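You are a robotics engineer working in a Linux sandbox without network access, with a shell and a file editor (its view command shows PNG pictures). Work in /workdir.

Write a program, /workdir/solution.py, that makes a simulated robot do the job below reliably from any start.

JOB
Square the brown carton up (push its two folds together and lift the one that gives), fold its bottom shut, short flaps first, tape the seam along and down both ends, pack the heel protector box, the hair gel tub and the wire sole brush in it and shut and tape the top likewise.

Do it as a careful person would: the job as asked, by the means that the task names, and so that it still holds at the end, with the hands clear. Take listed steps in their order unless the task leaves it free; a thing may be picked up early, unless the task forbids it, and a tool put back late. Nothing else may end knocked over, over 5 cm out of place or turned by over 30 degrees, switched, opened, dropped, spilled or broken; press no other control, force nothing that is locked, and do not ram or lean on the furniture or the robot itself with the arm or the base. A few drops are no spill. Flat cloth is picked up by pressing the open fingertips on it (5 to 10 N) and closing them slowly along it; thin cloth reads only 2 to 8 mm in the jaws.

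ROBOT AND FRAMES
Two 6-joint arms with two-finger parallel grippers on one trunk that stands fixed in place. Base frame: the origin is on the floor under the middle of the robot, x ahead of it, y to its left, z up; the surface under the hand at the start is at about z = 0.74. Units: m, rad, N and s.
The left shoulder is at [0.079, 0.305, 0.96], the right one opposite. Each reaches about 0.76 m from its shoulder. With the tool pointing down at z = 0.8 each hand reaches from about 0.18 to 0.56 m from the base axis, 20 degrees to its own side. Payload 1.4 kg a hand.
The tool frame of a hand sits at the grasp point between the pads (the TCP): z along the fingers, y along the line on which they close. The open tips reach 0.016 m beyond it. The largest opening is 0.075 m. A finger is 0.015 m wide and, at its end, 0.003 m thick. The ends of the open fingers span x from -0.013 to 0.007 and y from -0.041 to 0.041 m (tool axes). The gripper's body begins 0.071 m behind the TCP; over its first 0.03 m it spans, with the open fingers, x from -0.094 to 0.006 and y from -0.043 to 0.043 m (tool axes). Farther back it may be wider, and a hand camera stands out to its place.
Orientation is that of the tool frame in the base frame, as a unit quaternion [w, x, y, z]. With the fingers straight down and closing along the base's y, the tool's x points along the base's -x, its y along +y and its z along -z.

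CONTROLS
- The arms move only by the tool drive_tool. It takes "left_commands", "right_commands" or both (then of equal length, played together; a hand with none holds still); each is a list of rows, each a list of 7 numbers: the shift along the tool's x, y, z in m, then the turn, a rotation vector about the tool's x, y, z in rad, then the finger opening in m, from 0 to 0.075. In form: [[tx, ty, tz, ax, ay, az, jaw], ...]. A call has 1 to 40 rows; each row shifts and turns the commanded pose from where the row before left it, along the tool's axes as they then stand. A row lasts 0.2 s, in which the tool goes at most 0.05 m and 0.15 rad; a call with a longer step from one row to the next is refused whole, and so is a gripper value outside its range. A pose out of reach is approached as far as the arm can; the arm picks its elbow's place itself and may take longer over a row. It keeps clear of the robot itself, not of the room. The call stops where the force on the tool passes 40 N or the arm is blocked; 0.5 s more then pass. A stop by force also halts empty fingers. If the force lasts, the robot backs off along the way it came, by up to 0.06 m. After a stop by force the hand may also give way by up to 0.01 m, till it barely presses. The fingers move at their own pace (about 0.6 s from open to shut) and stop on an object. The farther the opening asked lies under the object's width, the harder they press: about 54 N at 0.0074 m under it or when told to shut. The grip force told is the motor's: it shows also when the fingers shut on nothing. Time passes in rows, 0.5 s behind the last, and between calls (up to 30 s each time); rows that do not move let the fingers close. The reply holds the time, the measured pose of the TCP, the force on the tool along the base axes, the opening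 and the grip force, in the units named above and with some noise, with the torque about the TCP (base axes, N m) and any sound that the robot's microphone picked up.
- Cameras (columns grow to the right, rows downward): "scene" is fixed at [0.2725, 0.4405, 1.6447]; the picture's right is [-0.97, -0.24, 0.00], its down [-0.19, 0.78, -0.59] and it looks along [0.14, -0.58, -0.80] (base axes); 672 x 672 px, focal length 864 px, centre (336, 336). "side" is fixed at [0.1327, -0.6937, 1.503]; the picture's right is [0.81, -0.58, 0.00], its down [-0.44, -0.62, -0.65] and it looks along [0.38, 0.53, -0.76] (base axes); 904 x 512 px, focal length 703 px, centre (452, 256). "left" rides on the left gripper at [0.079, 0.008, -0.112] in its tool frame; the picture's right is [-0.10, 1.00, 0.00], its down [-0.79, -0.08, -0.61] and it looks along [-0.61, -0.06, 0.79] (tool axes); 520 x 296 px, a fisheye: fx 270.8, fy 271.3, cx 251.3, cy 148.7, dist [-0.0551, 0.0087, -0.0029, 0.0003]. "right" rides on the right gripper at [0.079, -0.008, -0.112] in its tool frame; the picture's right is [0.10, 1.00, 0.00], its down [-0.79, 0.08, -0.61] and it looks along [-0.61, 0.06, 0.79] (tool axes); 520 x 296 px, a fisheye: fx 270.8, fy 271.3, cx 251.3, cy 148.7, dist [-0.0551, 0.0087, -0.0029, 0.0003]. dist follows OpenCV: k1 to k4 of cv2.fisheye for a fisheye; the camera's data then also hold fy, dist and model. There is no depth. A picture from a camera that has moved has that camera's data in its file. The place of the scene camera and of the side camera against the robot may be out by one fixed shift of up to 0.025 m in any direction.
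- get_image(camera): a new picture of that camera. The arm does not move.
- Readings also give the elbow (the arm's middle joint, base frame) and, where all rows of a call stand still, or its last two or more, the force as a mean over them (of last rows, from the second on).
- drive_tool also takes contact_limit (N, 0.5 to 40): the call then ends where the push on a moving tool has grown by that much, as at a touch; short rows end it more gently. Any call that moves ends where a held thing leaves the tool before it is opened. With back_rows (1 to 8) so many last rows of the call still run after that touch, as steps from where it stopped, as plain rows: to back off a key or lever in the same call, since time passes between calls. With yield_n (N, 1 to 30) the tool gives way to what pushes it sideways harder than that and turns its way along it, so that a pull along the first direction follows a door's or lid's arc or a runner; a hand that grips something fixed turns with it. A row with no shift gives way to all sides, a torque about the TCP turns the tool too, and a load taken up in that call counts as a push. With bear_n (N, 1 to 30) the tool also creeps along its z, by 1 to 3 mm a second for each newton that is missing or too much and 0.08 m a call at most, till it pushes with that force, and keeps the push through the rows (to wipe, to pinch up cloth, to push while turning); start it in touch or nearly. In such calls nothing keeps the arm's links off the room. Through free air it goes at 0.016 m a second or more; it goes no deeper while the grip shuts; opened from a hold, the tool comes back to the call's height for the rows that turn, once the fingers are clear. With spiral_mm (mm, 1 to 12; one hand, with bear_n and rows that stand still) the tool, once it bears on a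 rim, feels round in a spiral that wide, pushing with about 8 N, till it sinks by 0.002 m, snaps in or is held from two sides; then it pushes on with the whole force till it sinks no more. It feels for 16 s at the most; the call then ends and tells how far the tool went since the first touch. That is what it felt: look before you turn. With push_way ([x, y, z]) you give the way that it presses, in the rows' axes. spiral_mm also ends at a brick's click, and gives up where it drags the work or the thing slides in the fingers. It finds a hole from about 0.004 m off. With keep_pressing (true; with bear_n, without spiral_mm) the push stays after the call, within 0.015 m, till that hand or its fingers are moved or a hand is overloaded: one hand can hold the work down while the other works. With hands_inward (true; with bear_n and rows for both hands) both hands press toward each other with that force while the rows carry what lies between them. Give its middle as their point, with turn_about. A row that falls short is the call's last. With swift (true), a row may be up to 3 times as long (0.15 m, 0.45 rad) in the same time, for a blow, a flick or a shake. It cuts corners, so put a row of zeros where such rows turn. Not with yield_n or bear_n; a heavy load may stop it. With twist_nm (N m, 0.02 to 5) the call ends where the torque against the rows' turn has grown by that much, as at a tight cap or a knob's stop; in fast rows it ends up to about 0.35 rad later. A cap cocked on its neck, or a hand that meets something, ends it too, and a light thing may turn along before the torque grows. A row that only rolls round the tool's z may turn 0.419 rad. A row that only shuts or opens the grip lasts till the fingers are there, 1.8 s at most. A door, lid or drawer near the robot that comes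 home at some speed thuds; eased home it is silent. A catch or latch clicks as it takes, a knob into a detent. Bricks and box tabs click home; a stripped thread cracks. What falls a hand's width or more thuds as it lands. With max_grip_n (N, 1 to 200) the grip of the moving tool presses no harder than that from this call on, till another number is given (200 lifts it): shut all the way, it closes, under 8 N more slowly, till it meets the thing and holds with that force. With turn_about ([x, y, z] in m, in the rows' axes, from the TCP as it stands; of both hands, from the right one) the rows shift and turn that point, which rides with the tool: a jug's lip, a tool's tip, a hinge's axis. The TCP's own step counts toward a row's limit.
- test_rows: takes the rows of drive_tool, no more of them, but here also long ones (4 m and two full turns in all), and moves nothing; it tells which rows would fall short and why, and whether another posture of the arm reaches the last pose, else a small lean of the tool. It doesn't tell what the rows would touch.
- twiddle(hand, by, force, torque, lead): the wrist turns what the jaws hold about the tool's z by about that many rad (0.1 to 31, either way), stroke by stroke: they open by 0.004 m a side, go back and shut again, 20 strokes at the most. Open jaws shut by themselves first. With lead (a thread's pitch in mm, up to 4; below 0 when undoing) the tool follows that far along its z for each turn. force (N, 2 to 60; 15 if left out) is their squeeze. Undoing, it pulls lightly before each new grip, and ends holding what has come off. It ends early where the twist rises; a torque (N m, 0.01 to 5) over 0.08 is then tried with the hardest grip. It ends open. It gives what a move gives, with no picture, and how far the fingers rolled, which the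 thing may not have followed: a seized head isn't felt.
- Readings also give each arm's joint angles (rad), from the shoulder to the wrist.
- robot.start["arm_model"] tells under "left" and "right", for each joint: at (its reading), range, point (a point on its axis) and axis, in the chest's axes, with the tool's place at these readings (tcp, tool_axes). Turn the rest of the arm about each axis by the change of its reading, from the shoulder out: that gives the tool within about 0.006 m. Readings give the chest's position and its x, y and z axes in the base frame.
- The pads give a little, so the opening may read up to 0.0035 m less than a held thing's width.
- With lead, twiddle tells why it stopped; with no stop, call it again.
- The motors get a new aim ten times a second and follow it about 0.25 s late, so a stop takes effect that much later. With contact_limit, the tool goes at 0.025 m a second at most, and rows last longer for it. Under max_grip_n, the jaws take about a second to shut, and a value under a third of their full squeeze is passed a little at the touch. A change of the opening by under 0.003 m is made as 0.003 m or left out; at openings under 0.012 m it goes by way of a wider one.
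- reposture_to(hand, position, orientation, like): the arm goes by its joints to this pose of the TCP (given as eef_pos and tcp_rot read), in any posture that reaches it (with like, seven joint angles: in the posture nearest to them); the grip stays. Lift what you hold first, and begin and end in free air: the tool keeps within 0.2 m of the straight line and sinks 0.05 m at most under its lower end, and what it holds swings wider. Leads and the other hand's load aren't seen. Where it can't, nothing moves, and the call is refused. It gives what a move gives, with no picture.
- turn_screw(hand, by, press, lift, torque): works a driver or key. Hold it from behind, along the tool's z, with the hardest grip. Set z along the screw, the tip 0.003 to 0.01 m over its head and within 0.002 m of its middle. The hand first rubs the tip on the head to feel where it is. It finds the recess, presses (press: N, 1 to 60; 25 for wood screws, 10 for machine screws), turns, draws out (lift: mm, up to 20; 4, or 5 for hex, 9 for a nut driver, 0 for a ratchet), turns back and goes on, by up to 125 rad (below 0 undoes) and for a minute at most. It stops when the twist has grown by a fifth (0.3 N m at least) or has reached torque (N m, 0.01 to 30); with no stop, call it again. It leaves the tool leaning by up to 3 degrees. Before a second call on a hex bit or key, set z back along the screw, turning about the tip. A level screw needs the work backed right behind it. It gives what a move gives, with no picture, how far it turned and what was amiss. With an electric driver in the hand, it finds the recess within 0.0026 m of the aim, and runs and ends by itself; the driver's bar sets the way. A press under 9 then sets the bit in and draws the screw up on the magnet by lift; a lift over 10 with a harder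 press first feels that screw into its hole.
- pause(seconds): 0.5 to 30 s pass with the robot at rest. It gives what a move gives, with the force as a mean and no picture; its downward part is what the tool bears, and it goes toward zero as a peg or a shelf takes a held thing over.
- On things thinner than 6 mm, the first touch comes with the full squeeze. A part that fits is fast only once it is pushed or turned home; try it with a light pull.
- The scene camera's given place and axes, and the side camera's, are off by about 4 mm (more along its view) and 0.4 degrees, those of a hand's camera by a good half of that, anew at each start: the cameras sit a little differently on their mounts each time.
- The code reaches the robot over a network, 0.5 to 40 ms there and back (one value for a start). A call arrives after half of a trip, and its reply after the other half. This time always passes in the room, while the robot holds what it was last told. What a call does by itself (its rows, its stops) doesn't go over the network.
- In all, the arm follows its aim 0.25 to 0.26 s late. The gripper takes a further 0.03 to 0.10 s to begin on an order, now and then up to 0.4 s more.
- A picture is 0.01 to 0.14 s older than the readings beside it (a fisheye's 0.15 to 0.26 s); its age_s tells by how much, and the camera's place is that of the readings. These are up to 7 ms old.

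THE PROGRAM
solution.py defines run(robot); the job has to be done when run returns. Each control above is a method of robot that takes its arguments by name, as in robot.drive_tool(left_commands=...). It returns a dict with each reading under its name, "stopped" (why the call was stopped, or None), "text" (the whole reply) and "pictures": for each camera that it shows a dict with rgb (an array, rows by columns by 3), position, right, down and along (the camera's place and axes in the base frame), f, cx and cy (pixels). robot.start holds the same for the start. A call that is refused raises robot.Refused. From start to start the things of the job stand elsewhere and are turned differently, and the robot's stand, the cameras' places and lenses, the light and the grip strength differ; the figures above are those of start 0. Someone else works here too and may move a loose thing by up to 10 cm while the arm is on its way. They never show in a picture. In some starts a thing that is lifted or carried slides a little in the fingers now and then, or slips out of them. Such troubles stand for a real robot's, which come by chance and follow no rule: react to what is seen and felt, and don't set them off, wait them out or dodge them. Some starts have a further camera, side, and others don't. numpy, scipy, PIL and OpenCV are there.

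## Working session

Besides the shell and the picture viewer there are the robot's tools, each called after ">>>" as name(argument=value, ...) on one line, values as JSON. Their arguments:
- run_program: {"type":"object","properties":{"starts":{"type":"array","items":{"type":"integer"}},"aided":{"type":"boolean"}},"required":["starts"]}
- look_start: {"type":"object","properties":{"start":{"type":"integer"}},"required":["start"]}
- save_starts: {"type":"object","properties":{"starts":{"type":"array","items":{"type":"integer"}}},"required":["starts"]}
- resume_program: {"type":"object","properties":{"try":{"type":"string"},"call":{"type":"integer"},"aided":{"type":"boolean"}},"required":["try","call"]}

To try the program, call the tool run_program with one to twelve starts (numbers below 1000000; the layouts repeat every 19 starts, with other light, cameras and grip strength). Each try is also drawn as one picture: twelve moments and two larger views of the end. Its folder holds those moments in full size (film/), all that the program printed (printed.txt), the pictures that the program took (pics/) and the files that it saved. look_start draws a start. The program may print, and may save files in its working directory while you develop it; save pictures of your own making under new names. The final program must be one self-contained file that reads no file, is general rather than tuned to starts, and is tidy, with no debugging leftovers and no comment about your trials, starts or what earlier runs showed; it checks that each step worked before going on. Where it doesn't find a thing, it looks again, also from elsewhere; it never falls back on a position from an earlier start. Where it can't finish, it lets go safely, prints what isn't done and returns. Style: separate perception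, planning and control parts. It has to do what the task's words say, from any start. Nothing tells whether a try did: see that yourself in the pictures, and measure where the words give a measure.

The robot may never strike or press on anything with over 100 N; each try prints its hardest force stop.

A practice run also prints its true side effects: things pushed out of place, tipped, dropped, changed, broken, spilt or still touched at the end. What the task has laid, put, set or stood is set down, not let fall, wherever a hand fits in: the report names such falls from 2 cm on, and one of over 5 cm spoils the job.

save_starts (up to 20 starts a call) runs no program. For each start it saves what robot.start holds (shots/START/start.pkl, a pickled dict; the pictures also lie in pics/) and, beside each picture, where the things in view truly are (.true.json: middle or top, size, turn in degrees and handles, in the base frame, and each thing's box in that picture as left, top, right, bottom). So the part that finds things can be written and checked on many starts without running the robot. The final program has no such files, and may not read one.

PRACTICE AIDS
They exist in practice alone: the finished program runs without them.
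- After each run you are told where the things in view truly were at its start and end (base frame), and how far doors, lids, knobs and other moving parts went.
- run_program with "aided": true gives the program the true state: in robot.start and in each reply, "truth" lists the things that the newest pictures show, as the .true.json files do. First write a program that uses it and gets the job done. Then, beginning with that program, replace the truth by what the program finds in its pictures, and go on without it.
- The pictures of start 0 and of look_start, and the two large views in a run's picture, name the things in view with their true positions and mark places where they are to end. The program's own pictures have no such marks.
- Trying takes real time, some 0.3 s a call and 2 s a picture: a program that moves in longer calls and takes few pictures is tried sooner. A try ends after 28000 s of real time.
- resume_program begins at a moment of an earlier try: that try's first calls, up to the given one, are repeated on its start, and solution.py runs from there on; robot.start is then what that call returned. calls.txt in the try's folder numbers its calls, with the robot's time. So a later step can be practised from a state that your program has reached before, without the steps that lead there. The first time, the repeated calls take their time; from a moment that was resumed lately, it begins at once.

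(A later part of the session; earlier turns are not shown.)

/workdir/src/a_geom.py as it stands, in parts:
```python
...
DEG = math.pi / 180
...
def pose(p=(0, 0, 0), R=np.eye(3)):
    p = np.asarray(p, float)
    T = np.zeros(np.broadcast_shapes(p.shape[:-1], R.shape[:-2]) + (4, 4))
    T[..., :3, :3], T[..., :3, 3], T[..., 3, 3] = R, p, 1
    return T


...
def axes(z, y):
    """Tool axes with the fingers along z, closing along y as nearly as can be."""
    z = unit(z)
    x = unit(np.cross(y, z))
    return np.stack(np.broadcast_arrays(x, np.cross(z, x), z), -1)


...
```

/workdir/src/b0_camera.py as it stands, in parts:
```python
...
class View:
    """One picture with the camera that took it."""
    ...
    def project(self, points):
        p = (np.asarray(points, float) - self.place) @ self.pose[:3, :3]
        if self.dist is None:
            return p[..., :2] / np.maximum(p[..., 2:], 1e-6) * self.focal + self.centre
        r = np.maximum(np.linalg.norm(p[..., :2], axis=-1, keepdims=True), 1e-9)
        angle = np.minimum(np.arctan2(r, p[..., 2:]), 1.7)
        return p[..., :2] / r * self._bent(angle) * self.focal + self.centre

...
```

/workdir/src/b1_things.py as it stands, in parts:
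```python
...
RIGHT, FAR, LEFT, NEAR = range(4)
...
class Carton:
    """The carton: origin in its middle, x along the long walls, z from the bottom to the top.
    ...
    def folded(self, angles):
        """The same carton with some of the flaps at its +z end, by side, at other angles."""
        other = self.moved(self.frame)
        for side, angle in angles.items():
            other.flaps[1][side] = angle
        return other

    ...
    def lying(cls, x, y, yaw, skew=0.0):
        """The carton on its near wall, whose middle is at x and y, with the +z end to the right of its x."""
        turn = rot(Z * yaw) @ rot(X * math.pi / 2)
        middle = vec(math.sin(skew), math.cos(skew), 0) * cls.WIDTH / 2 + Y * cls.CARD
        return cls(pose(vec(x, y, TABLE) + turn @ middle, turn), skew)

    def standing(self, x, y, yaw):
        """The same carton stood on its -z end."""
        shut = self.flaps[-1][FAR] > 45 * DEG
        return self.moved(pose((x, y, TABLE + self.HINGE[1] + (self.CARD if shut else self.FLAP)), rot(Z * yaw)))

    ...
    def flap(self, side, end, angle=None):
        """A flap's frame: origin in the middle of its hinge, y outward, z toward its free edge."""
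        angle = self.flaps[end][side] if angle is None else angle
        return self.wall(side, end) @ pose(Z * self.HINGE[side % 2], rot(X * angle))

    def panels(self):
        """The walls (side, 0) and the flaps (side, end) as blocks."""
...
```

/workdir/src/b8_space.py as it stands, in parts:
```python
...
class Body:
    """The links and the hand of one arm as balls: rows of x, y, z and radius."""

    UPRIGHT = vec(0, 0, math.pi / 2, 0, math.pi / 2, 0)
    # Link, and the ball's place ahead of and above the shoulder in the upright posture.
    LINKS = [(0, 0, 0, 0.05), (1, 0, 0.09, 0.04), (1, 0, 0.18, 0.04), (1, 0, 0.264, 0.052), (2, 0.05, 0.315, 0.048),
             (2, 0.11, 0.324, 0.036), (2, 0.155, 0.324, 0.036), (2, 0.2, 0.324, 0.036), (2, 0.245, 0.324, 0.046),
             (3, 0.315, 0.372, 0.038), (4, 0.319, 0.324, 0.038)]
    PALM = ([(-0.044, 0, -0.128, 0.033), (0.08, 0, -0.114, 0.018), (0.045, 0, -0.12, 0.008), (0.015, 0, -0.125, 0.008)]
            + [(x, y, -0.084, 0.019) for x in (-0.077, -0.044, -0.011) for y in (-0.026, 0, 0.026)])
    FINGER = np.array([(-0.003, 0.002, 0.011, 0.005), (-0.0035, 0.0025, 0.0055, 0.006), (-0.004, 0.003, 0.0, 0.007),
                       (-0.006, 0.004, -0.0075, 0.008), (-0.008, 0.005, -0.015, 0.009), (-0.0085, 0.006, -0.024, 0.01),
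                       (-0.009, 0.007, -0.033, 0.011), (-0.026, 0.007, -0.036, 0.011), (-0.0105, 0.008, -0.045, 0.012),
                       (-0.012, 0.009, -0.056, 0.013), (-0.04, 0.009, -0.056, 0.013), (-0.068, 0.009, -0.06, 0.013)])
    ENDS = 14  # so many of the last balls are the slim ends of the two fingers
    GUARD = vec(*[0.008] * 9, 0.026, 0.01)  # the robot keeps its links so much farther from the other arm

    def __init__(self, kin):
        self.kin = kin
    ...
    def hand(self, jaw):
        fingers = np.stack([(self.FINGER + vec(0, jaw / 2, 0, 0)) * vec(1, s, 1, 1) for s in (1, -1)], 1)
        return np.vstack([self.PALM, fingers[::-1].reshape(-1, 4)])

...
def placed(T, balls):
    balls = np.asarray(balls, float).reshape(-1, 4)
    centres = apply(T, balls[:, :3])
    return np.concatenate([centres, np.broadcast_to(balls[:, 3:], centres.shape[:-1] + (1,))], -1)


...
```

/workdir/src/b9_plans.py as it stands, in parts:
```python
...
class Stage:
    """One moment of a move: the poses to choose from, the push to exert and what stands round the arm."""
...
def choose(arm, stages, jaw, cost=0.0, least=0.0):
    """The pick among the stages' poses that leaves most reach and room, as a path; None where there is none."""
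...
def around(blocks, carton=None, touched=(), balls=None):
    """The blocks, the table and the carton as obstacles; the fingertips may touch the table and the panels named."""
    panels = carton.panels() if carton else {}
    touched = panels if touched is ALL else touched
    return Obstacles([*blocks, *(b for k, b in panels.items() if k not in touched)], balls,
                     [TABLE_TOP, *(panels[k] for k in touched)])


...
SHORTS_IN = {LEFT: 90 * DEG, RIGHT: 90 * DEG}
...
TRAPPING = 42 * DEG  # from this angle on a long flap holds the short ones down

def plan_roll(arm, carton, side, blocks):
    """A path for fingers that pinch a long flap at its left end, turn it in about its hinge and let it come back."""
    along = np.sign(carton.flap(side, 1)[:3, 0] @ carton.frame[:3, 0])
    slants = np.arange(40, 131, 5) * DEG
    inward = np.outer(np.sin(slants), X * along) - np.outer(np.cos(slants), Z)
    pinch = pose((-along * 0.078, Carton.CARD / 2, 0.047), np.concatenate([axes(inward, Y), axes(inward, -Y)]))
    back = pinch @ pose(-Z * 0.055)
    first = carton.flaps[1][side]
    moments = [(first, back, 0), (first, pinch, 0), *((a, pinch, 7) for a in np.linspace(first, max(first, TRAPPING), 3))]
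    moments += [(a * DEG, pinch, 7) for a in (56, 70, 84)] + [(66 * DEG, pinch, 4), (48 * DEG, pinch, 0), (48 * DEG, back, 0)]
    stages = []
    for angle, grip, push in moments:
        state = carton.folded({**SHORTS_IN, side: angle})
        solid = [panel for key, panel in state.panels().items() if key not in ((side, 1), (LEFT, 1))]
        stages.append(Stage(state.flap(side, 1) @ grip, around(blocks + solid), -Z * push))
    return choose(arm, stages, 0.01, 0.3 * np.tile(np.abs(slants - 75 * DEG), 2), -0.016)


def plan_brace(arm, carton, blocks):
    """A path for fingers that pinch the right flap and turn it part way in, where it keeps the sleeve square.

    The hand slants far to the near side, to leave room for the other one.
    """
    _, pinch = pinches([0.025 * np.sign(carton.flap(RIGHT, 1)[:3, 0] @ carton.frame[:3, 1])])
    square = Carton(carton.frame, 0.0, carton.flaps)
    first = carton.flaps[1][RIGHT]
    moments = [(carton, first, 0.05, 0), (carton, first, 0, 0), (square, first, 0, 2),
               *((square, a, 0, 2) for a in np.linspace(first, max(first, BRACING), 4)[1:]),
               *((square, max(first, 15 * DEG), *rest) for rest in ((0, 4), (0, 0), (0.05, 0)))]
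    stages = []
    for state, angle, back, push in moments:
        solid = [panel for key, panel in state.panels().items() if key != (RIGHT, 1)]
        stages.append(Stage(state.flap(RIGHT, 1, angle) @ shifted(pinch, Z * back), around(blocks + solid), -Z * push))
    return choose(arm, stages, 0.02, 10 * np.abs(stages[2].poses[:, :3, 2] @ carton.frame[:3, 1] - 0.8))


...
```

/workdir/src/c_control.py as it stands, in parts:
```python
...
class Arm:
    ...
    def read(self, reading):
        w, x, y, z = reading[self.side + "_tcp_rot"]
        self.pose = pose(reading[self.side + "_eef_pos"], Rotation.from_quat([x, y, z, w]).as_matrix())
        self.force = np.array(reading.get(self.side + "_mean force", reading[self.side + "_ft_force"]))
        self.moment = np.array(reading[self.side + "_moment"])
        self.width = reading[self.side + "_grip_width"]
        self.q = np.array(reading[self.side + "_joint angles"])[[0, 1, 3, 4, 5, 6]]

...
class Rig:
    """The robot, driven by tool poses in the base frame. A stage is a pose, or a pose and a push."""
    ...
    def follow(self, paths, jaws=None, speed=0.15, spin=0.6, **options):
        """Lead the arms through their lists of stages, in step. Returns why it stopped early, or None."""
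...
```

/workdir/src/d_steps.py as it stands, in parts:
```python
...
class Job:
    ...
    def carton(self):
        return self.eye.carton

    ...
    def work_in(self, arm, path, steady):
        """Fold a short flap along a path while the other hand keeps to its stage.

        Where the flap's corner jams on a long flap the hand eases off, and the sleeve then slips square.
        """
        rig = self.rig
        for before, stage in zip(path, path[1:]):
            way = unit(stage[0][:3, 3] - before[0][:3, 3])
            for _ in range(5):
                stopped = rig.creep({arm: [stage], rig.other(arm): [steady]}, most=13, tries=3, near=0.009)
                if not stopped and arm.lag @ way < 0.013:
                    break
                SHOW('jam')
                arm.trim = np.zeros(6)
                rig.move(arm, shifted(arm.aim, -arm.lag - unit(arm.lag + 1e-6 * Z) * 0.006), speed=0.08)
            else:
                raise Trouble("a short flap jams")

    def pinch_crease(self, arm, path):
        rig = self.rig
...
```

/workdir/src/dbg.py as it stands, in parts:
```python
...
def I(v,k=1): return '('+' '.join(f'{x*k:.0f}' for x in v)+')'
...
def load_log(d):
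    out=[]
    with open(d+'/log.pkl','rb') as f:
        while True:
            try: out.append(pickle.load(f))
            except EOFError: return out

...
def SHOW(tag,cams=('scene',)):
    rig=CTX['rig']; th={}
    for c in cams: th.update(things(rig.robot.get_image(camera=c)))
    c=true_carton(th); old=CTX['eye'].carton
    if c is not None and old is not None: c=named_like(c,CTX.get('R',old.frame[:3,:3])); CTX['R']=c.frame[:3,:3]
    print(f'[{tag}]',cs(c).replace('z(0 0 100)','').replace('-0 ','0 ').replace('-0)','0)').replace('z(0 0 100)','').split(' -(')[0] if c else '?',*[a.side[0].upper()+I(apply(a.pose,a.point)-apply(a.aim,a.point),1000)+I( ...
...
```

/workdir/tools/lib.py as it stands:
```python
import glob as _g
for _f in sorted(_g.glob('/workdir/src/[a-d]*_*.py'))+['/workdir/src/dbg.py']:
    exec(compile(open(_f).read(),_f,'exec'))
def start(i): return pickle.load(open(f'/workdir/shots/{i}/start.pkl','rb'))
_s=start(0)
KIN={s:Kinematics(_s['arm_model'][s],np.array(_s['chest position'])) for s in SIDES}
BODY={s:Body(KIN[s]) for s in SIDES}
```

```bash
cd /workdir; cat runs/064_start0/printed.txt | cut -c1-170 | tail -50; ls runs/064_start0/pics | tail -30 | tr '\n' ' '; cat exp/gun.py exp/h1.py
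```

```text
resume at [88.      0.4269 -0.1425  0.9872  0.2397 -0.5483  0.9977] nearest 0.0015620499351813898
[braced] c(390 -229 854) yaw-46  sk8 +(40 -3 0 0) L(3 -4 1)(1 -2 1) R(1 5 0)(0 -0 4)
MARK  t 99.5 call 109
(0.75, 0.0024, 0.0024)
[down] c(403 -225 854) yaw-56  sk-1 +(16 -1 138 0) L(3 2 -0)(-5 4 2) R(-1 -2 -2)(-1 0 3)
[pinched 0.0273] c(400 -221 855) yaw-52 z(-1 1 100) sk-3 +(15 -1 166 -1) L(-4 1 1)(2 -0 3) R(-1 7 -0)(-1 1 4)
[creased] c(399 -224 854) yaw-53  sk2 +(17 -1 92 -1) L(-2 -1 -6)(0 -0 -0) R(-1 -0 -3)(-0 0 -1)
MARK  t 125.5 call 137
[pinch] c(400 -224 855) yaw-52 z(-1 -1 100) sk3 +(17 -1 92 -3) L(-3 3 0)(-1 0 8) R(-1 -0 -3)(0 -0 -1)
MARK  t 133.9 call 146
(0.37, 0.009, 0.0107)
[down] c(402 -226 854) yaw-52  sk3 +(138 -1 92 -3) L(-2 0 0)(-0 0 9) R(5 -3 -0)(1 -0 2)
  <row 1 (right hand): the held thing left the tool>[pinched 0.0250] c(398 -221 855) yaw-51 z(-1 0 100) sk-3 +(158 -1 92 -3) L(-0 0 -0)(-0 0 0) R(0 0 0)(0 -0 0)
[roll] c(403 -227 854) yaw-51  sk2 +(87 -1 92 17) L(-0 -1 1)(0 -2 8) R(-1 2 -4)(0 0 -1)
[roll] c(404 -227 854) yaw-52  sk1 +(87 -1 92 38) L(-0 0 2)(2 -3 6) R(-1 2 -4)(-0 0 -1)
[roll] c(404 -227 854) yaw-52  sk1 +(87 -1 92 54) L(-0 1 1)(1 -1 9) R(-1 2 -4)(0 0 -1)
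[roll] c(424 -231 870) yaw-49 z(7 16 98) sk1 +(87 -1 92 53) L(17 2 24)(-2 6 14) R(-1 2 -3)(-0 -1 0)
[roll] c(418 -228 858) yaw-50 z(-2 3 100) sk3 +(88 -1 92 81) L(7 1 2)(1 -1 6) R(-1 2 -3)(0 1 -2)
[let go] c(412 -231 854) yaw-52  sk3 +(87 -1 92 39) L(-1 -2 -3)(1 -2 -1) R(-1 1 -3)(0 0 -1)
MARK  t 165.8 call 185
[pinch] c(415 -230 854) yaw-51  sk3 +(87 1 92 39) L(-0 0 3)(0 1 9) R(-0 1 -3)(1 -1 -1)
MARK  t 173.9 call 195
[roll] c(415 -229 854) yaw-51  sk3 +(88 20 92 39) L(-1 -1 2)(-0 3 8) R(-0 1 -3)(0 1 0)
[roll] c(415 -229 854) yaw-51  sk3 +(88 43 92 39) L(-1 -2 -0)(0 1 7) R(-0 1 -3)(-1 0 -1)
[roll] c(408 -234 858) yaw-52 z(-5 -2 100) sk2 +(88 50 92 39) L(-5 -6 9)(-3 5 9) R(-0 1 -3)(1 1 -0)
[roll] c(406 -251 876) yaw-54 z(-25 -5 97) sk2 +(88 50 92 40) L(-16 -21 32)(-5 2 14) R(-0 1 -3)(0 -0 0)
  <row 3 (left hand): the arm was blocked>[roll] c(411 -256 881) yaw-57 z(-45 -13 88) sk2 +(88 50 92 39) L(0 0 0)(0 0 1) R(0 0 0)(-1 0 1)
[let go] c(391 -191 854) yaw-31  sk3 +(88 32 92 38) L(2 -1 -1)(2 -2 -3) R(0 0 0)(-0 0 0)
MARK  t 186.5 call 212
[clamp] c(390 -192 854) yaw-31  sk3 +(88 37 92 41) L(2 -3 8)(1 -1 5) R(1 0 -0)(-2 0 0)
[clamp] c(389 -192 854) yaw-31  sk3 +(88 48 92 52) L(3 -5 7)(0 -0 8) R(1 0 -0)(-0 -0 -1)
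[clamp] c(387 -194 854) yaw-31  sk3 +(89 64 92 67) L(0 -5 5)(1 -4 12) R(1 0 -0)(1 1 -0)
[clamp] c(387 -194 854) yaw-31  sk3 +(89 75 92 81) L(3 -0 2)(1 -2 13) R(1 0 -0)(-1 0 -0)
[clamp] c(387 -194 854) yaw-30  sk3 +(90 88 92 90) L(3 1 -1)(0 -1 11) R(1 0 -0)(-1 1 -1)
[clamp] c(387 -194 854) yaw-30  sk3 +(90 88 92 90) L(2 1 1)(-0 0 12) R(1 0 -0)(-0 1 0)
MARK  t 207.8 call 236
220_scene.json 220_scene.png 223_scene.json 223_scene.png 225_scene.json 225_scene.png 227_scene.json 227_scene.png 229_scene.json 229_scene.png 231_scene.json 231_scene.png 235_scene.json 235_scene.png 236_side.json 236_side.png 237_scene.json 237_scene.png 248_scene.json 248_scene.png 252_scene.json 252_scene.png 256_scene.json 256_scene.png 258_scene.json 258_scene.png 260_scene.json 260_scene.png 262_scene.json 262_scene.png ROLLER=vec(0.1415,-0.0505,0); RR=0.012
GUN_BALLS=np.array([(x,-0.0177,0,0.015) for x in (-0.145,-0.12,-0.095,-0.07)]+[(0.034+0.032*math.cos(a),0.008+0.032*math.sin(a),0,0.031) for a in np.arange(8)*math.pi/4]+[(0.1,-0.035,0,0.028),(0.135,-0.045,0,0.026),(-0.02,-0.01,-0.01,0.022)])
def gun_frame(th):
    g=th['red tape gun']
    return pose(g['centre'],rot(Z*g['yaw']*DEG))
def gun_at(p,t,tilt):
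    G=rot(np.cross(Z,t)*tilt)@np.column_stack([-Z,-t,np.cross(Z,t)])
    return pose(p-G@ROLLER,G)
def fetch_gun(rig):
    L,R=rig.arms; th=see(rig); G=gun_frame(th); B=true_blocks(th)
    nat=pose([-0.062,-0.0177,0.0],hand()); rev=pose([-0.045,-0.0177,-0.002],hand(math.pi)); up=lambda T,h: shifted(T,Z*h)
    rig.travel(R,up(G@nat,0.09),B,jaw=OPEN); rig.settle(R); rig.move(R,G@nat); rig.settle(R); rig.grip(R,SHUT)
    G2=pose([0.47,-0.54,0.769],rot(Z*62*DEG)); R.weight=3.6; R.weight_at=apply(inverse(nat),[0.015,0,0])
    rig.move(R,up(G@nat,0.03),up(G2@nat,0.03),G2@nat); R.weight=0; rig.move(R,G2@nat); rig.grip(R,OPEN); rig.move(R,up(R.aim,0.09))
    th=see(rig); G2=gun_frame(th); B=true_blocks(th)
    rig.travel(R,up(G2@rev,0.09),B); rig.settle(R); rig.move(R,G2@rev); rig.settle(R); rig.grip(R,SHUT)
    hold=MEM['hold']=inverse(R.pose)@gun_frame(see(rig)); R.aim=R.pose.copy()
    R.weight=3.6; R.weight_at=apply(hold,[0.015,0,0]); R.point=apply(hold,ROLLER); R.cargo=placed(hold,GUN_BALLS)
    rig.move(R,up(R.aim,0.06)); print('hold',I(hold[:3,3],1000),R.width)
def roller(rig,c):
    R=rig.right; return I(apply(inverse(c.frame),apply(R.pose,R.point))-vec(0.1036,0,0.0518),1000)
def plan_steady(L,c,blocks,balls,push=13):
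    spots=np.array([(x,y,0.0518) for x in (0.0,0.03,0.06) for y in (0,0.03)]); T=np.tile(TURNS[::2],(len(spots),1,1)); P=np.repeat(apply(c.frame,spots),len(TURNS[::2]),0)
    sp=Obstacles(blocks,balls,list(c.panels().values()))
    return choose(L,[Stage(touching(P+Z*h,Z,T),sp,-Z*f) for h,f in ((0.03,0),(0,push))],0.0,1.5*(1+T[:,2,2]))
def run(robot):
    rig=get_rig(robot); L,R=rig.arms
    hold=MEM['hold']
    th=see(rig); c=true_carton(th).upright(); B=true_blocks(th,False,skip=['red tape gun']); u=c.frame[:3,0]; A=B+list(c.panels().values())
    at=lambda x,z,tilt: gun_at(apply(c.frame,[x,0,z]),-u,tilt*DEG)@inverse(hold)
    E=0.1036+RR; H=0.0518+RR
    def go(x,z,a,f,tries=2):
        rig.creep({R:[(at(x,z,a),f)]},most=10,tries=tries,speed=0.05); print(roller(rig,c),I(R.force@c.frame[:3,:3]),end=' ')
    go(-0.1,H,58,-Z*5); go(-0.115,H-0.002,60,-Z*1); go(-E-0.01,0.04,62,NO_FORCE)
    p=plan_steady(L,c,B,np.vstack([R.balls(at(-E,z,a)) for z,a in ((0.04,62),(0,62),(0,48))])); print(L.note)
    rig.travel(L,p[0][0],A,jaw=SHUT); rig.settle(L); rig.creep({L:[p[1][0],p[1]]},tries=2); st(rig,'held',[L]); mark(rig)
    for z in (0.038,0.02,0.005): go(-E,z,62,u*5)
    snap(rig,'down','scene','side'); mark(rig)
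    for a in (50,42,34,26,18):
        if a==34:
            go(-E,0.005,50,NO_FORCE,1); L.trim*=0; rig.move(L,p[0][0]); rig.travel(L,pose([0.3,0.42,0.98],hand(0.3)),A)
        print('\n',a,end=''); go(-E+0.002*(a<40),0.005,a,u*4*(a>40),1)
        if 'snap' in rig.reply['text']: break
    rig.move(R,at(-E-0.04,0.02,a),speed=0.05); L.trim*=0; rig.move(L,shifted(L.pose,Z*0.03)); rig.travel(L,pose([0.4,0.3,1.0],hand(-1.2,0.6)),A); see(rig); st(rig,'off',[]); snap(rig,'cut','scene','side','left'); mark(rig)
```

```bash
cd /workdir; cat exp/g1.py exp/g2.py; cat exp/s1.py; cat exp/j1.py; cat exp/k1.py; cat exp/clasp_old.py
```

```text
def gun_frame(th):
    g=th['red tape gun']
    return pose(g['centre'],rot(Z*g['yaw']*DEG))
def run(robot):
    rig=get_rig(robot); L,R=rig.arms
    C=flat_frame(things(robot.start)); MEM['C']=C
    G=pose([0.48,-0.496,0.769],rot(Z*6*DEG))
    nat=pose([-0.062,-0.0177,0.0],hand()); rev=pose([-0.045,-0.0177,-0.002],hand(math.pi))
    up=lambda T,h: shifted(T,Z*h)
    rig.glide(R,up(G@nat,0.1)); rig.move(R,G@nat); rig.settle(R,G@nat); snap(rig,'nat','right')
    rig.grip(R,SHUT); st(rig,'grip',[R],['red tape gun']); print(R.width)
    G2=pose([0.47,-0.54,0.769],rot(Z*62*DEG))
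    rig.move(R,up(G@nat,0.04)); rig.rest(); st(rig,'lift',[R],['red tape gun']); print(R.force,R.moment)
    rig.move(R,up(G2@nat,0.04),G2@nat); rig.grip(R,OPEN); st(rig,'put',[R],['red tape gun'])
    G2=gun_frame(things(rig.reply)); print(R.kin.margin(G2@rev))
    rig.move(R,up(R.told,0.08)); rig.glide(R,up(G2@rev,0.08)); rig.move(R,G2@rev); rig.settle(R,G2@rev); snap(rig,'rev','right')
    rig.grip(R,SHUT); st(rig,'grip',[R],['red tape gun']); print(R.width)
    MEM['hold']=inverse(R.pose)@gun_frame(things(rig.reply))
    rig.move(R,up(R.told,0.12)); rig.rest(); st(rig,'lift',[R],['red tape gun']); print(R.force,R.moment)
    T=pose([0.47,-0.17,1.0],axes(X,Y)); print(T[:3,:3], R.kin.joints(T))
    rig.move(R,shifted(R.told,vec(-0.05,0,0.08)))
    rig.glide(R,T); rig.rest(); st(rig,'hang',[R],['red tape gun']); print(R.force,R.moment,R.width)
    mark(rig)
    snap(rig,'hang','scene','right','side')
ROLLER=vec(0.1415,-0.0505,0)
def run(robot):
    rig=get_rig(robot); L,R=rig.arms
    hold=MEM['hold']; C=MEM['C']
    R.weight=4.0; R.weight_at=apply(hold,[0.015,0,0]); R.point=apply(hold,ROLLER)
    def gun(p,travel,tilt):
        t=vec(math.cos(travel),math.sin(travel),0); side=np.cross(Z,t)
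        G=rot(side*tilt)@np.column_stack([-Z,-t,np.cross(-Z,-t)])
        return pose(p-G@ROLLER,G)@inverse(hold)
    p=vec(0.50,-0.29,0.80); tr_=100*DEG; t=vec(math.cos(tr_),math.sin(tr_),0)
    N=['red tape gun']
    rig.glide(L,pose([0.36,0.3,0.95],hand()))
    rig.reposture(R,gun(p,tr_,25*DEG)); rig.rest(); st(rig,'above',[R],N); print(gap(R.pose,R.aim), R.kin.margin(R.aim), R.q-R.kin.joints(R.told))
    mark(rig)
    p[2]=0.762
    f=-Z*12
    rig.move(R,gun(p,tr_,25*DEG),(gun(p,tr_,25*DEG),f),speed=0.05); rig.rest(); st(rig,'press',[R],N)
    for k in range(3):
        p=p+t*0.03
        rig.move(R,(gun(p,tr_,25*DEG),f),speed=0.05); st(rig,'draw',[R],N)
    snap(rig,'drawn','scene'); mark(rig)
    for a in (0,-25,-45,-60):
        rig.move(R,(gun(p,tr_,a*DEG),f*0.4),speed=0.05); st(rig,f'tilt{a}',[R],N)
    snap(rig,'tilt','scene')
    rig.move(R,gun(p+Z*0.06,tr_,-40*DEG),speed=0.05); st(rig,'up',[R],N)
    snap(rig,'up','scene')
def go(rig,eye,paths,jaw):
    for a,p in paths.items(): rig.travel(a,p[0][0],[TABLE_TOP]+eye.blocks()+list(eye.carton.panels().values()),jaw=jaw)
    for a in paths: rig.settle(a)
def cut(paths,i,j=None): return {a:p[i:j] for a,p in paths.items()}
def run(robot):
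    rig=get_rig(robot); L,R=rig.arms; eye=TrueEye(rig); c=eye.look(); print(cs(c))
    p=plan_squeeze(L,R,c,eye.blocks(),0.005,33*DEG); print(L.note,R.note); rig.follow({},{L:SHUT,R:0.005}); go(rig,eye,p,None)
    def show(tag):
        c=eye.look(('scene',)); print(tag,f'open {90-c.skew/DEG:.0f} tilt {c.frame[2,0]/DEG:.0f} AB {np.linalg.norm(apply(L.pose,TIP)-apply(R.pose,TIP))*1000:.0f} L',I(apply(L.pose,TIP)-apply(L.aim,TIP),1000),I(L.force),'R',I(apply(R.pose,TIP)-apply(R.aim,TIP),1000),I(R.force),I(c.foot[:2],1000),round(c.foot[2]/DEG))
    for i in range(1,15): rig.follow(cut(p,i,i+1),speed=0.06); show(i)
    if eye.carton.skew>60*DEG: return
    mark(rig)
    rig.move(R,p[R][15]); rig.move(L,(L.aim,NO_FORCE),shifted(p[L][0][0],-c.frame[:3,0]*0.06+Z*0.03),speed=0.1); show('L off')
    for s in p[R][16:]: rig.move(R,s,speed=0.06); show('o')
    rig.move(R,shifted(R.aim,Z*0.04+c.frame[:3,0]*0.02)); rig.rest(3); show('end'); mark(rig)
def run(robot):
    j=get_job(robot); c=j.eye.look(); j.park(j.right)
    j.carry([c.standing(0.40,-0.22,a*DEG) for a in (-56,-62,-70)]); MARK()
    j.fold_flaps(); j.park(j.right); j.clamp(); MARK()
def run(robot):
    j=get_job(robot); c=j.eye.look(); rig=j.rig; L,R=rig.arms; j.park(R)
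    p=plan_crease(L,c,LEFT,j.eye.blocks(),None,None); print(L.note)
    j.approach({L:[p[10]]},OPEN)
    deep=shifted(p[9][0],-Z*0.008)
    for n,wait in ((200,0),(200,6),(200,0)):
        rig.move(L,p[7],p[8],p[9],deep,speed=0.08); rig.creep({L:[deep]})
        rig.grip(L,SHUT,max_grip_n=n); rig.grip(L,SHUT); SHOW('pinched %.4f'%L.width)
        if wait: rig.rest(wait); SHOW('waited %.4f'%L.width)
        rig.grip(L,OPEN); L.trim*=0; rig.move(L,p[10],speed=0.2)
        for k in range(2): SHOW('rest'); rig.rest(2.5)
def plan_carry(left, right, carton, goal, blocks):
    """Paths for two hands that clasp the carton by its end walls, lift it, turn it and set it down.

    The fingertips of a hand lie across their wall, a little toward the corners that squeeze the sleeve open.
    """
    tipping = abs(carton.frame[2, 2] - goal[2, 2]) > 0.5
    level = TABLE + 0.155 if tipping else carton.frame[2, 3] + 0.025
    lifted = [shifted(T, Z * (level - T[2, 3])) for T in (carton.frame, goal)]
    places = [carton.frame, *(blend(*lifted, s) for s in np.linspace(0, 1, 7)), shifted(goal, -Z * 0.004)]
    moments = [(places[0], 0.025, 0), (places[0], 0, 0), *((T, 0, CLASP) for T in places), (places[-1], 0, 0), (goal, 0.025, 0)]
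    paths = {}
    for arm, side in ((left, LEFT), (right, RIGHT)):
        wall = inverse(carton.frame) @ carton.wall(side)
        out = wall[:3, 1]
        turns = np.array([rot(out * roll) @ axes(-out, Z) @ rot(Y * tilt)
                          for roll in np.arange(0, 360, 10) * DEG for tilt in np.arange(-60, 61, 6) * DEG])
        bias = Y * 0.008 * np.sign(carton.skew * out[0])
        grips = touching(apply(wall, Y * Carton.CARD) + bias, out, turns, CLASP_JAW)
        stages = [Stage(T @ shifted(grips, out * off), around(blocks, carton.moved(T), [(side, 0)]), -T[:3, :3] @ out * push)
                  for T, off, push in moments]
        paths[arm] = choose(arm, stages, CLASP_JAW, np.abs(turns[:, 2, 1]), 0.002)
        if paths[arm] is None:
            return None
    return paths
```

```bash
cd /workdir; cat tools/layouts.py | head -40; python3 - <<'E'
import json
d=json.load(open('shots/0/pics/000_scene.true.json')) if False else None
import glob; print(glob.glob('shots/0/*')[:10]); print(glob.glob('pics/*')[:6])
E
```

```text
exec(open('/workdir/tools/lib.py').read())
import glob
def truth(i):
    th={}
    for f in sorted(glob.glob(f'/workdir/shots/{i}/pics/*.true.json')):
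        d=json.load(open(f)); d=d.get('things',d) if isinstance(d,dict) else d
        th.update({t['name']:t for t in d})
    return th
if __name__=='__main__':
    S=300; tiles=[]
    for i in range(19):
        th=truth(i); im=np.full((230,400,3),255,np.uint8)
        px=lambda p:(int(150-p[1]*S+0),int(225-(p[0]-0.2)*S))
        def rect(c,s,yaw,col):
            R=rot(Z*yaw*DEG)[:2,:2]; P=[px(np.array(c[:2])+R@(np.array(k)*s[:2]/2)) for k in ((1,1),(1,-1),(-1,-1),(-1,1))]
            cv2.polylines(im,[np.array(P)],True,col,1,cv2.LINE_AA)
        for x in (0.25,0.4,0.6): cv2.line(im,px((x,0.5)),px((x,-0.9)),(220,220,220))
        for y in (0.3,0,-0.3): cv2.line(im,px((0.2,y)),px((0.9,y)),(220,220,220))
        for n,t in th.items():
            if n=='brown carton':
                F=flat_frame(th); rect(apply(F,[0.065,0,0]),np.array([0.33,0.228]),t['yaw'],(0,90,160)); cv2.circle(im,px(apply(F,[0,-0.08,0])),3,(0,90,160),-1)
            elif not n.startswith('brown') and 'size' in t: rect(t['centre'],np.array(t['size']),t['yaw'],(0,0,200) if 'gun' in n else (0,0,0))
        cv2.putText(im,str(i),(4,16),0,0.6,(0,0,0),1); cv2.rectangle(im,(0,0),(399,229),(0,0,0)); tiles.append(im)
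        if i<2: print([(n,t.get('size')) for n,t in th.items() if not n.startswith('brown')])
    tiles.append(tiles[0]*0)
    cv2.imwrite('/workdir/tmp/a.png',np.vstack([np.hstack(tiles[k:k+4]) for k in range(0,20,4)]))
['shots/0/start.pkl', 'shots/0/pics']
[]
```

```bash
cd /workdir; cat > tmp/t.py <<'E'
exec(open('/workdir/tools/lib.py').read())
L=load_log('runs/064_start0')
for e in L:
    if 150<e['t']<185:
        a=e['left']; print(e['t'],I(a['pose'][:3,3],1000),'z',I(a['pose'][:3,2],100),'x',I(a['pose'][:3,0],100),round(a['w'],4))
E
python3 tmp/t.py | head -12; ls runs/064_start0/pics/*.png | sed 's/.*\///' | tr '\n' ' '; cat tools/sheet.py
```

```text
151.0 (295 -203 953) z (56 -72 -41) x (-24 34 -91) 0.0027
151.7 (295 -203 953) z (56 -72 -42) x (-25 34 -91) 0.0027
152.6 (295 -202 953) z (56 -72 -42) x (-25 34 -91) 0.0027
154.2 (294 -203 953) z (55 -72 -42) x (-25 34 -91) 0.0027
155.7 (310 -193 948) z (43 -81 -40) x (-49 16 -86) 0.0027
157.0 (322 -182 940) z (32 -89 -32) x (-73 -2 -69) 0.0027
158.2 (328 -177 931) z (27 -93 -24) x (-85 -11 -51) 0.0027
159.3 (349 -172 943) z (28 -96 -9) x (-88 -22 -42) 0.0027
160.4 (342 -171 911) z (24 -97 -4) x (-96 -23 -13) 0.0027
162.6 (331 -181 939) z (31 -92 -26) x (-78 -9 -62) 0.0027
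163.5 (330 -180 938) z (30 -91 -27) x (-78 -8 -62) 0.0156
164.8 (308 -131 948) z (29 -91 -29) x (-79 -6 -61) 0.0156
117_scene.png 118_side.png 126_scene.png 127_side.png 128_scene.png 148_scene.png 151_scene.png 157_scene.png 158_side.png 159_scene.png 167_scene.png 168_side.png 169_scene.png 189_scene.png 192_scene.png 196_scene.png 198_scene.png 200_scene.png 202_scene.png 204_scene.png 208_scene.png 209_side.png 210_scene.png 218_scene.png 219_side.png 220_scene.png 223_scene.png 225_scene.png 227_scene.png 229_scene.png 231_scene.png 235_scene.png 236_side.png 237_scene.png 248_scene.png 252_scene.png 256_scene.png 258_scene.png 260_scene.png 262_scene.png """sheet.py out.png cols width files... [crop=x0,y0,x1,y1]"""
import sys, cv2, numpy as np, os
a=sys.argv[1:]; crop=None
if a[-1].startswith('crop='): crop=list(map(int,a.pop()[5:].split(',')))
out,cols,w=a[0],int(a[1]),int(a[2])
ims=[]
for f in a[3:]:
    im=cv2.imread(f)
    if crop: im=im[crop[1]:crop[3],crop[0]:crop[2]]
    im=cv2.resize(im,(w,int(im.shape[0]*w/im.shape[1])),interpolation=cv2.INTER_AREA if w<im.shape[1] else cv2.INTER_CUBIC)
    cv2.putText(im,os.path.basename(f)[:-4],(4,16),0,0.5,(0,255,255),1,cv2.LINE_AA)
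    ims.append(im)
rows=[]
for k in range(0,len(ims),cols):
    r=ims[k:k+cols]; h=max(i.shape[0] for i in r)
    r=[np.pad(i,((0,h-i.shape[0]),(0,0),(0,0))) for i in r]
    r=np.hstack(r); rows.append(np.pad(r,((0,0),(0,cols*w-r.shape[1]),(0,0))))
cv2.imwrite(out,np.vstack(rows))
```

```bash
cd /workdir; cat > tmp/t.py <<'E'
exec(open('/workdir/tools/lib.py').read())
import glob
L=load_log('runs/064_start0')
def overlay(n,cam,t,crop,sc=3):
    f=f'runs/064_start0/pics/{n}_{cam}'
    d=json.load(open(f+'.json')); im=cv2.imread(f+'.png'); d['rgb']=im
    v=View(d); e=min(L,key=lambda e:abs(e['t']-t))['left']
    B=placed(e['pose'],BODY['left'].hand(e['w']))
    im=cv2.resize(im,None,fx=sc,fy=sc,interpolation=cv2.INTER_CUBIC); im2=im.copy()
    for b in B:
        p=v.project(b[:3]); r=b[3]*v.focal[0]/np.linalg.norm(b[:3]-v.place)
        cv2.circle(im2,tuple(((p+0.5)*sc).astype(int)),int(r*sc),(0,255,0),1,cv2.LINE_AA)
    c=(v.project(e['pose'][:3,3])*sc).astype(int); x0,y0=max(c[0]-crop,0),max(c[1]-crop,0)
    return np.hstack([k[y0:y0+2*crop,x0:x0+2*crop] for k in (im,im2)])
print(json.load(open('runs/064_start0/pics/198_scene.json')).keys())
a=overlay(198,'scene',158.2,330); b=overlay(200,'scene',159.3,330)
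cv2.imwrite('tmp/a.png',np.vstack([a,b])[:, :])
E
python3 tmp/t.py
```

```text
dict_keys(['position', 'right', 'down', 'along', 'f', 'cx', 'cy', 'age_s'])
```

View /workdir/tmp/a.png

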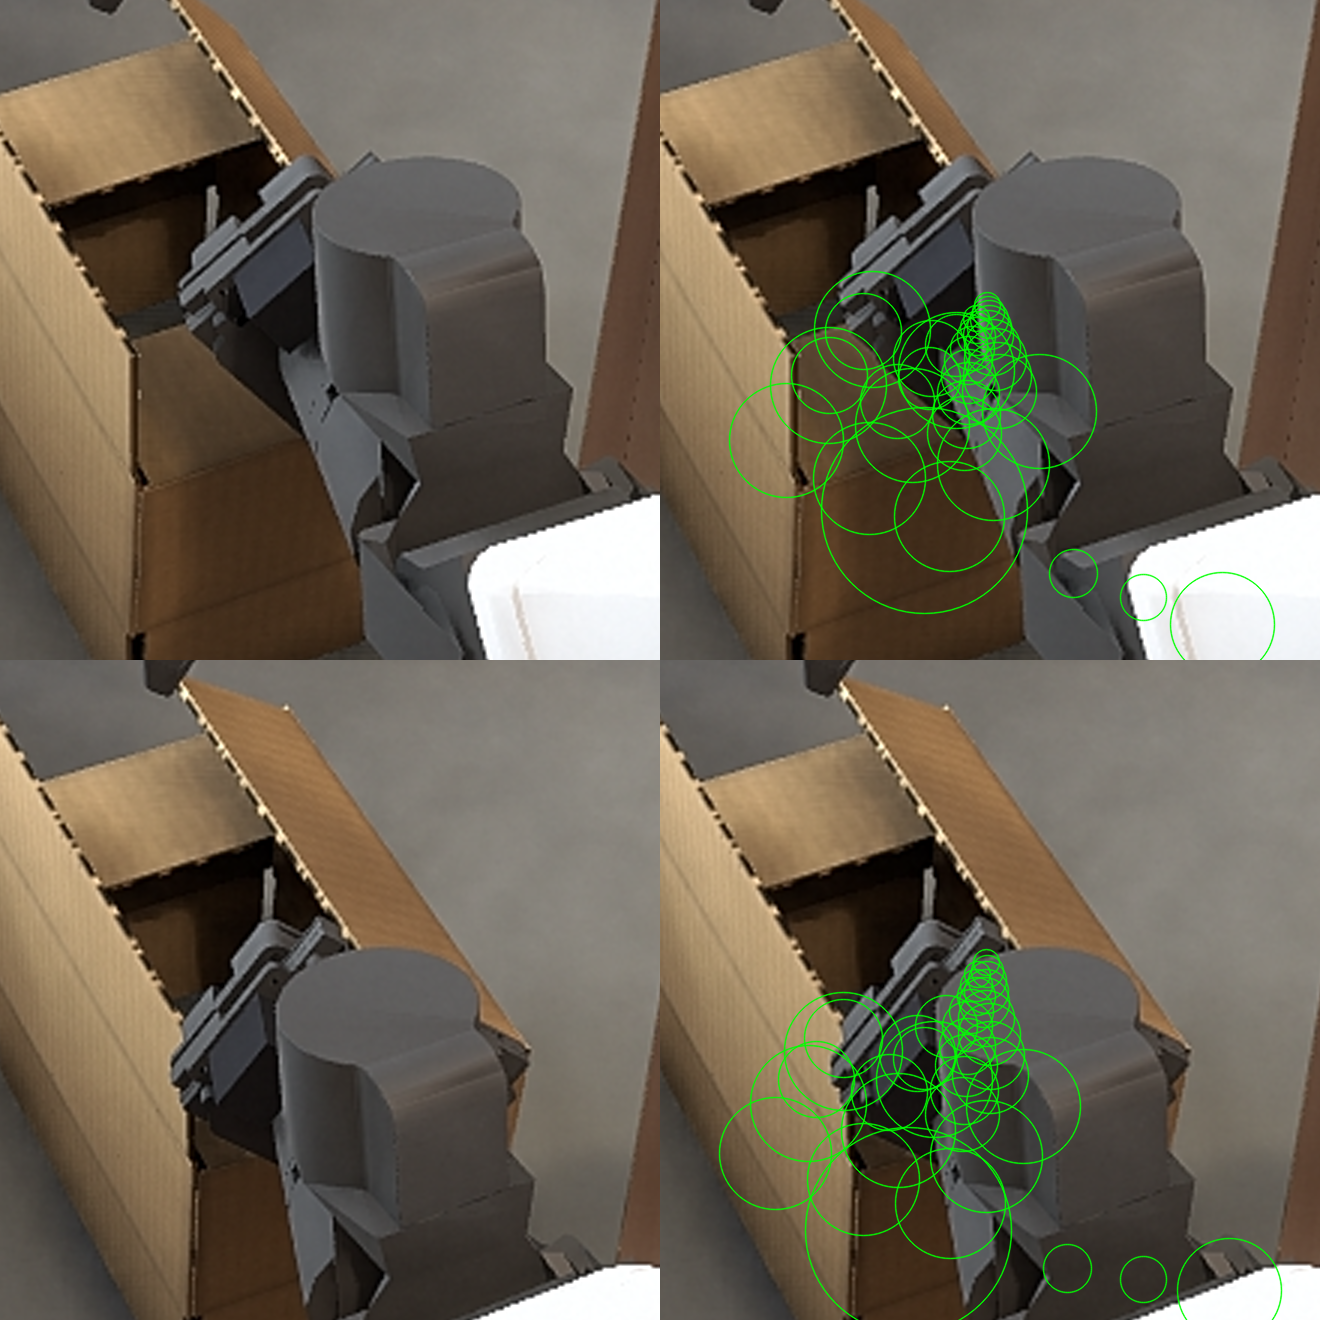

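```bash
cd /workdir; python3 - <<'E'
import re
p='src/b8_space.py'; s=open(p).read()
s=s.replace("""            + [(x, y, -0.084, 0.019) for x in (-0.077, -0.044, -0.011) for y in (-0.026, 0, 0.026)])""",
"""            + [(x, y, -0.084, 0.019) for x in (-0.077, -0.044, -0.011) for y in (-0.026, 0, 0.026)]
            + [(-0.088, y, -0.076, 0.009) for y in (-0.037, -0.012, 0.012, 0.037)])""")
open(p,'w').write(s)
p='src/b9_plans.py'; s=open(p).read()
a=s.index('def plan_roll'); b=s.index('def plan_brace')
s=s[:a]+'''def plan_roll(arm, carton, side, blocks):
    """A path for fingers that pinch a long flap at its left end, turn it in about its hinge and let it come back.

    They point nearly along the hinge, or the broad side of the hand would meet the opposite flap.
    """
    along = np.sign(carton.flap(side, 1)[:3, 0] @ carton.frame[:3, 0])
    slants = np.arange(65, 111, 2.5) * DEG
    inward = np.outer(np.sin(slants), X * along) - np.outer(np.cos(slants), Z)
    pinch = pose((-along * 0.083, Carton.CARD / 2, 0.044), np.concatenate([axes(inward, Y), axes(inward, -Y)]))
    back = pinch @ pose(-Z * 0.05)
    first = carton.flaps[1][side]
    moments = [(first, back, 0), (first, pinch, 0), *((a, pinch, 7) for a in np.linspace(first, max(first, TRAPPING), 3))]
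    moments += [(a * DEG, pinch, 7) for a in (56, 70, 82)] + [(66 * DEG, pinch, 4), (45 * DEG, pinch, 0), (45 * DEG, back, 0)]
    stages = []
    for angle, grip, push in moments:
        state = carton.folded({**SHORTS_IN, side: angle})
        solid = [panel for key, panel in state.panels().items() if key not in ((side, 1), (side, 0), (LEFT, 1), (LEFT, 0))]
        stages.append(Stage(state.flap(side, 1) @ grip, around(blocks + solid), -Z * push))
    return choose(arm, stages, 0.01, 2 * np.tile(np.abs(slants - 85 * DEG), 2), 0.004)


'''+s[b:]
open(p,'w').write(s)
p='src/d_steps.py'; s=open(p).read()
s=s.replace("""        arm.trim = np.zeros(6)
        rig.follow({arm: [path[9]]}, {arm: 0.025})
        rig.grip(arm, 0.025)
        SHOW('pinched %.4f' % arm.width)
        rig.grip(arm, 0.052)
        rig.move""","""        rig.grip(arm, 0.023)
        SHOW('pinched %.4f' % arm.width)
        rig.grip(arm, 0.052)
        arm.trim = np.zeros(6)
        rig.move""")
open(p,'w').write(s)
E
cat > tmp/t.py <<'E'
exec(open('/workdir/tools/lib.py').read())
class Rb: start=start(0)
rig=Rig(Rb); L,R=rig.arms
base=Carton.lying(0.4,-0.2,0)
for x,y,a in [(0.40,-0.22,-52),(0.40,-0.22,-60),(0.40,-0.17,-52),(0.42,-0.24,-46),(0.38,-0.24,-60)]:
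  for shut in (0,1):
    c=base.standing(x,y,a*DEG)
    if shut: c.flaps[-1][:]=90*DEG; c=c.standing(x,y,a*DEG)
    out=[]
    for side,st_ in ((NEAR,{}),(FAR,{NEAR:42*DEG})):
        p=plan_roll(L,c.folded(st_),side,[]); out.append((L.note,p and round(float(np.arcsin(-p[1][0][2,2])/DEG))))
    print(x,y,a,shut,out)
E
python3 tmp/t.py
```

```text
0.4 -0.22 -52 0 [((0.14, 0.0262, 0.0372), 5), ((0.17, 0.0201, 0.0259), 5)]
0.4 -0.22 -52 1 [((0.05, 0.0114, 0.0114), 15), ((0.06, 0.0163, 0.0163), 10)]
0.4 -0.22 -60 0 [((0.16, 0.0261, 0.0372), 5), ((0.14, 0.0201, 0.0259), 5)]
0.4 -0.22 -60 1 [((0.07, 0.015, 0.015), 13), ((0.06, 0.0114, 0.0114), 15)]
0.4 -0.17 -52 0 [((0.07, 0.0187, 0.0187), 10), ((0.06, 0.0182, 0.0182), 8)]
0.4 -0.17 -52 1 [((0.06, 0.0182, 0.0182), None), ((0.09, -0.0023, 0.0009), None)]
0.42 -0.24 -46 0 [((0.22, 0.0262, 0.0445), 5), ((0.28, 0.0201, 0.0278), 5)]
0.42 -0.24 -46 1 [((0.07, 0.0262, 0.0299), 5), ((0.14, 0.0201, 0.0221), 5)]
0.38 -0.24 -60 0 [((0.17, 0.0261, 0.0372), 5), ((0.17, 0.0201, 0.0259), 5)]
0.38 -0.24 -60 1 [((0.05, 0.0187, 0.0187), 10), ((0.07, 0.0144, 0.0144), 13)]
```

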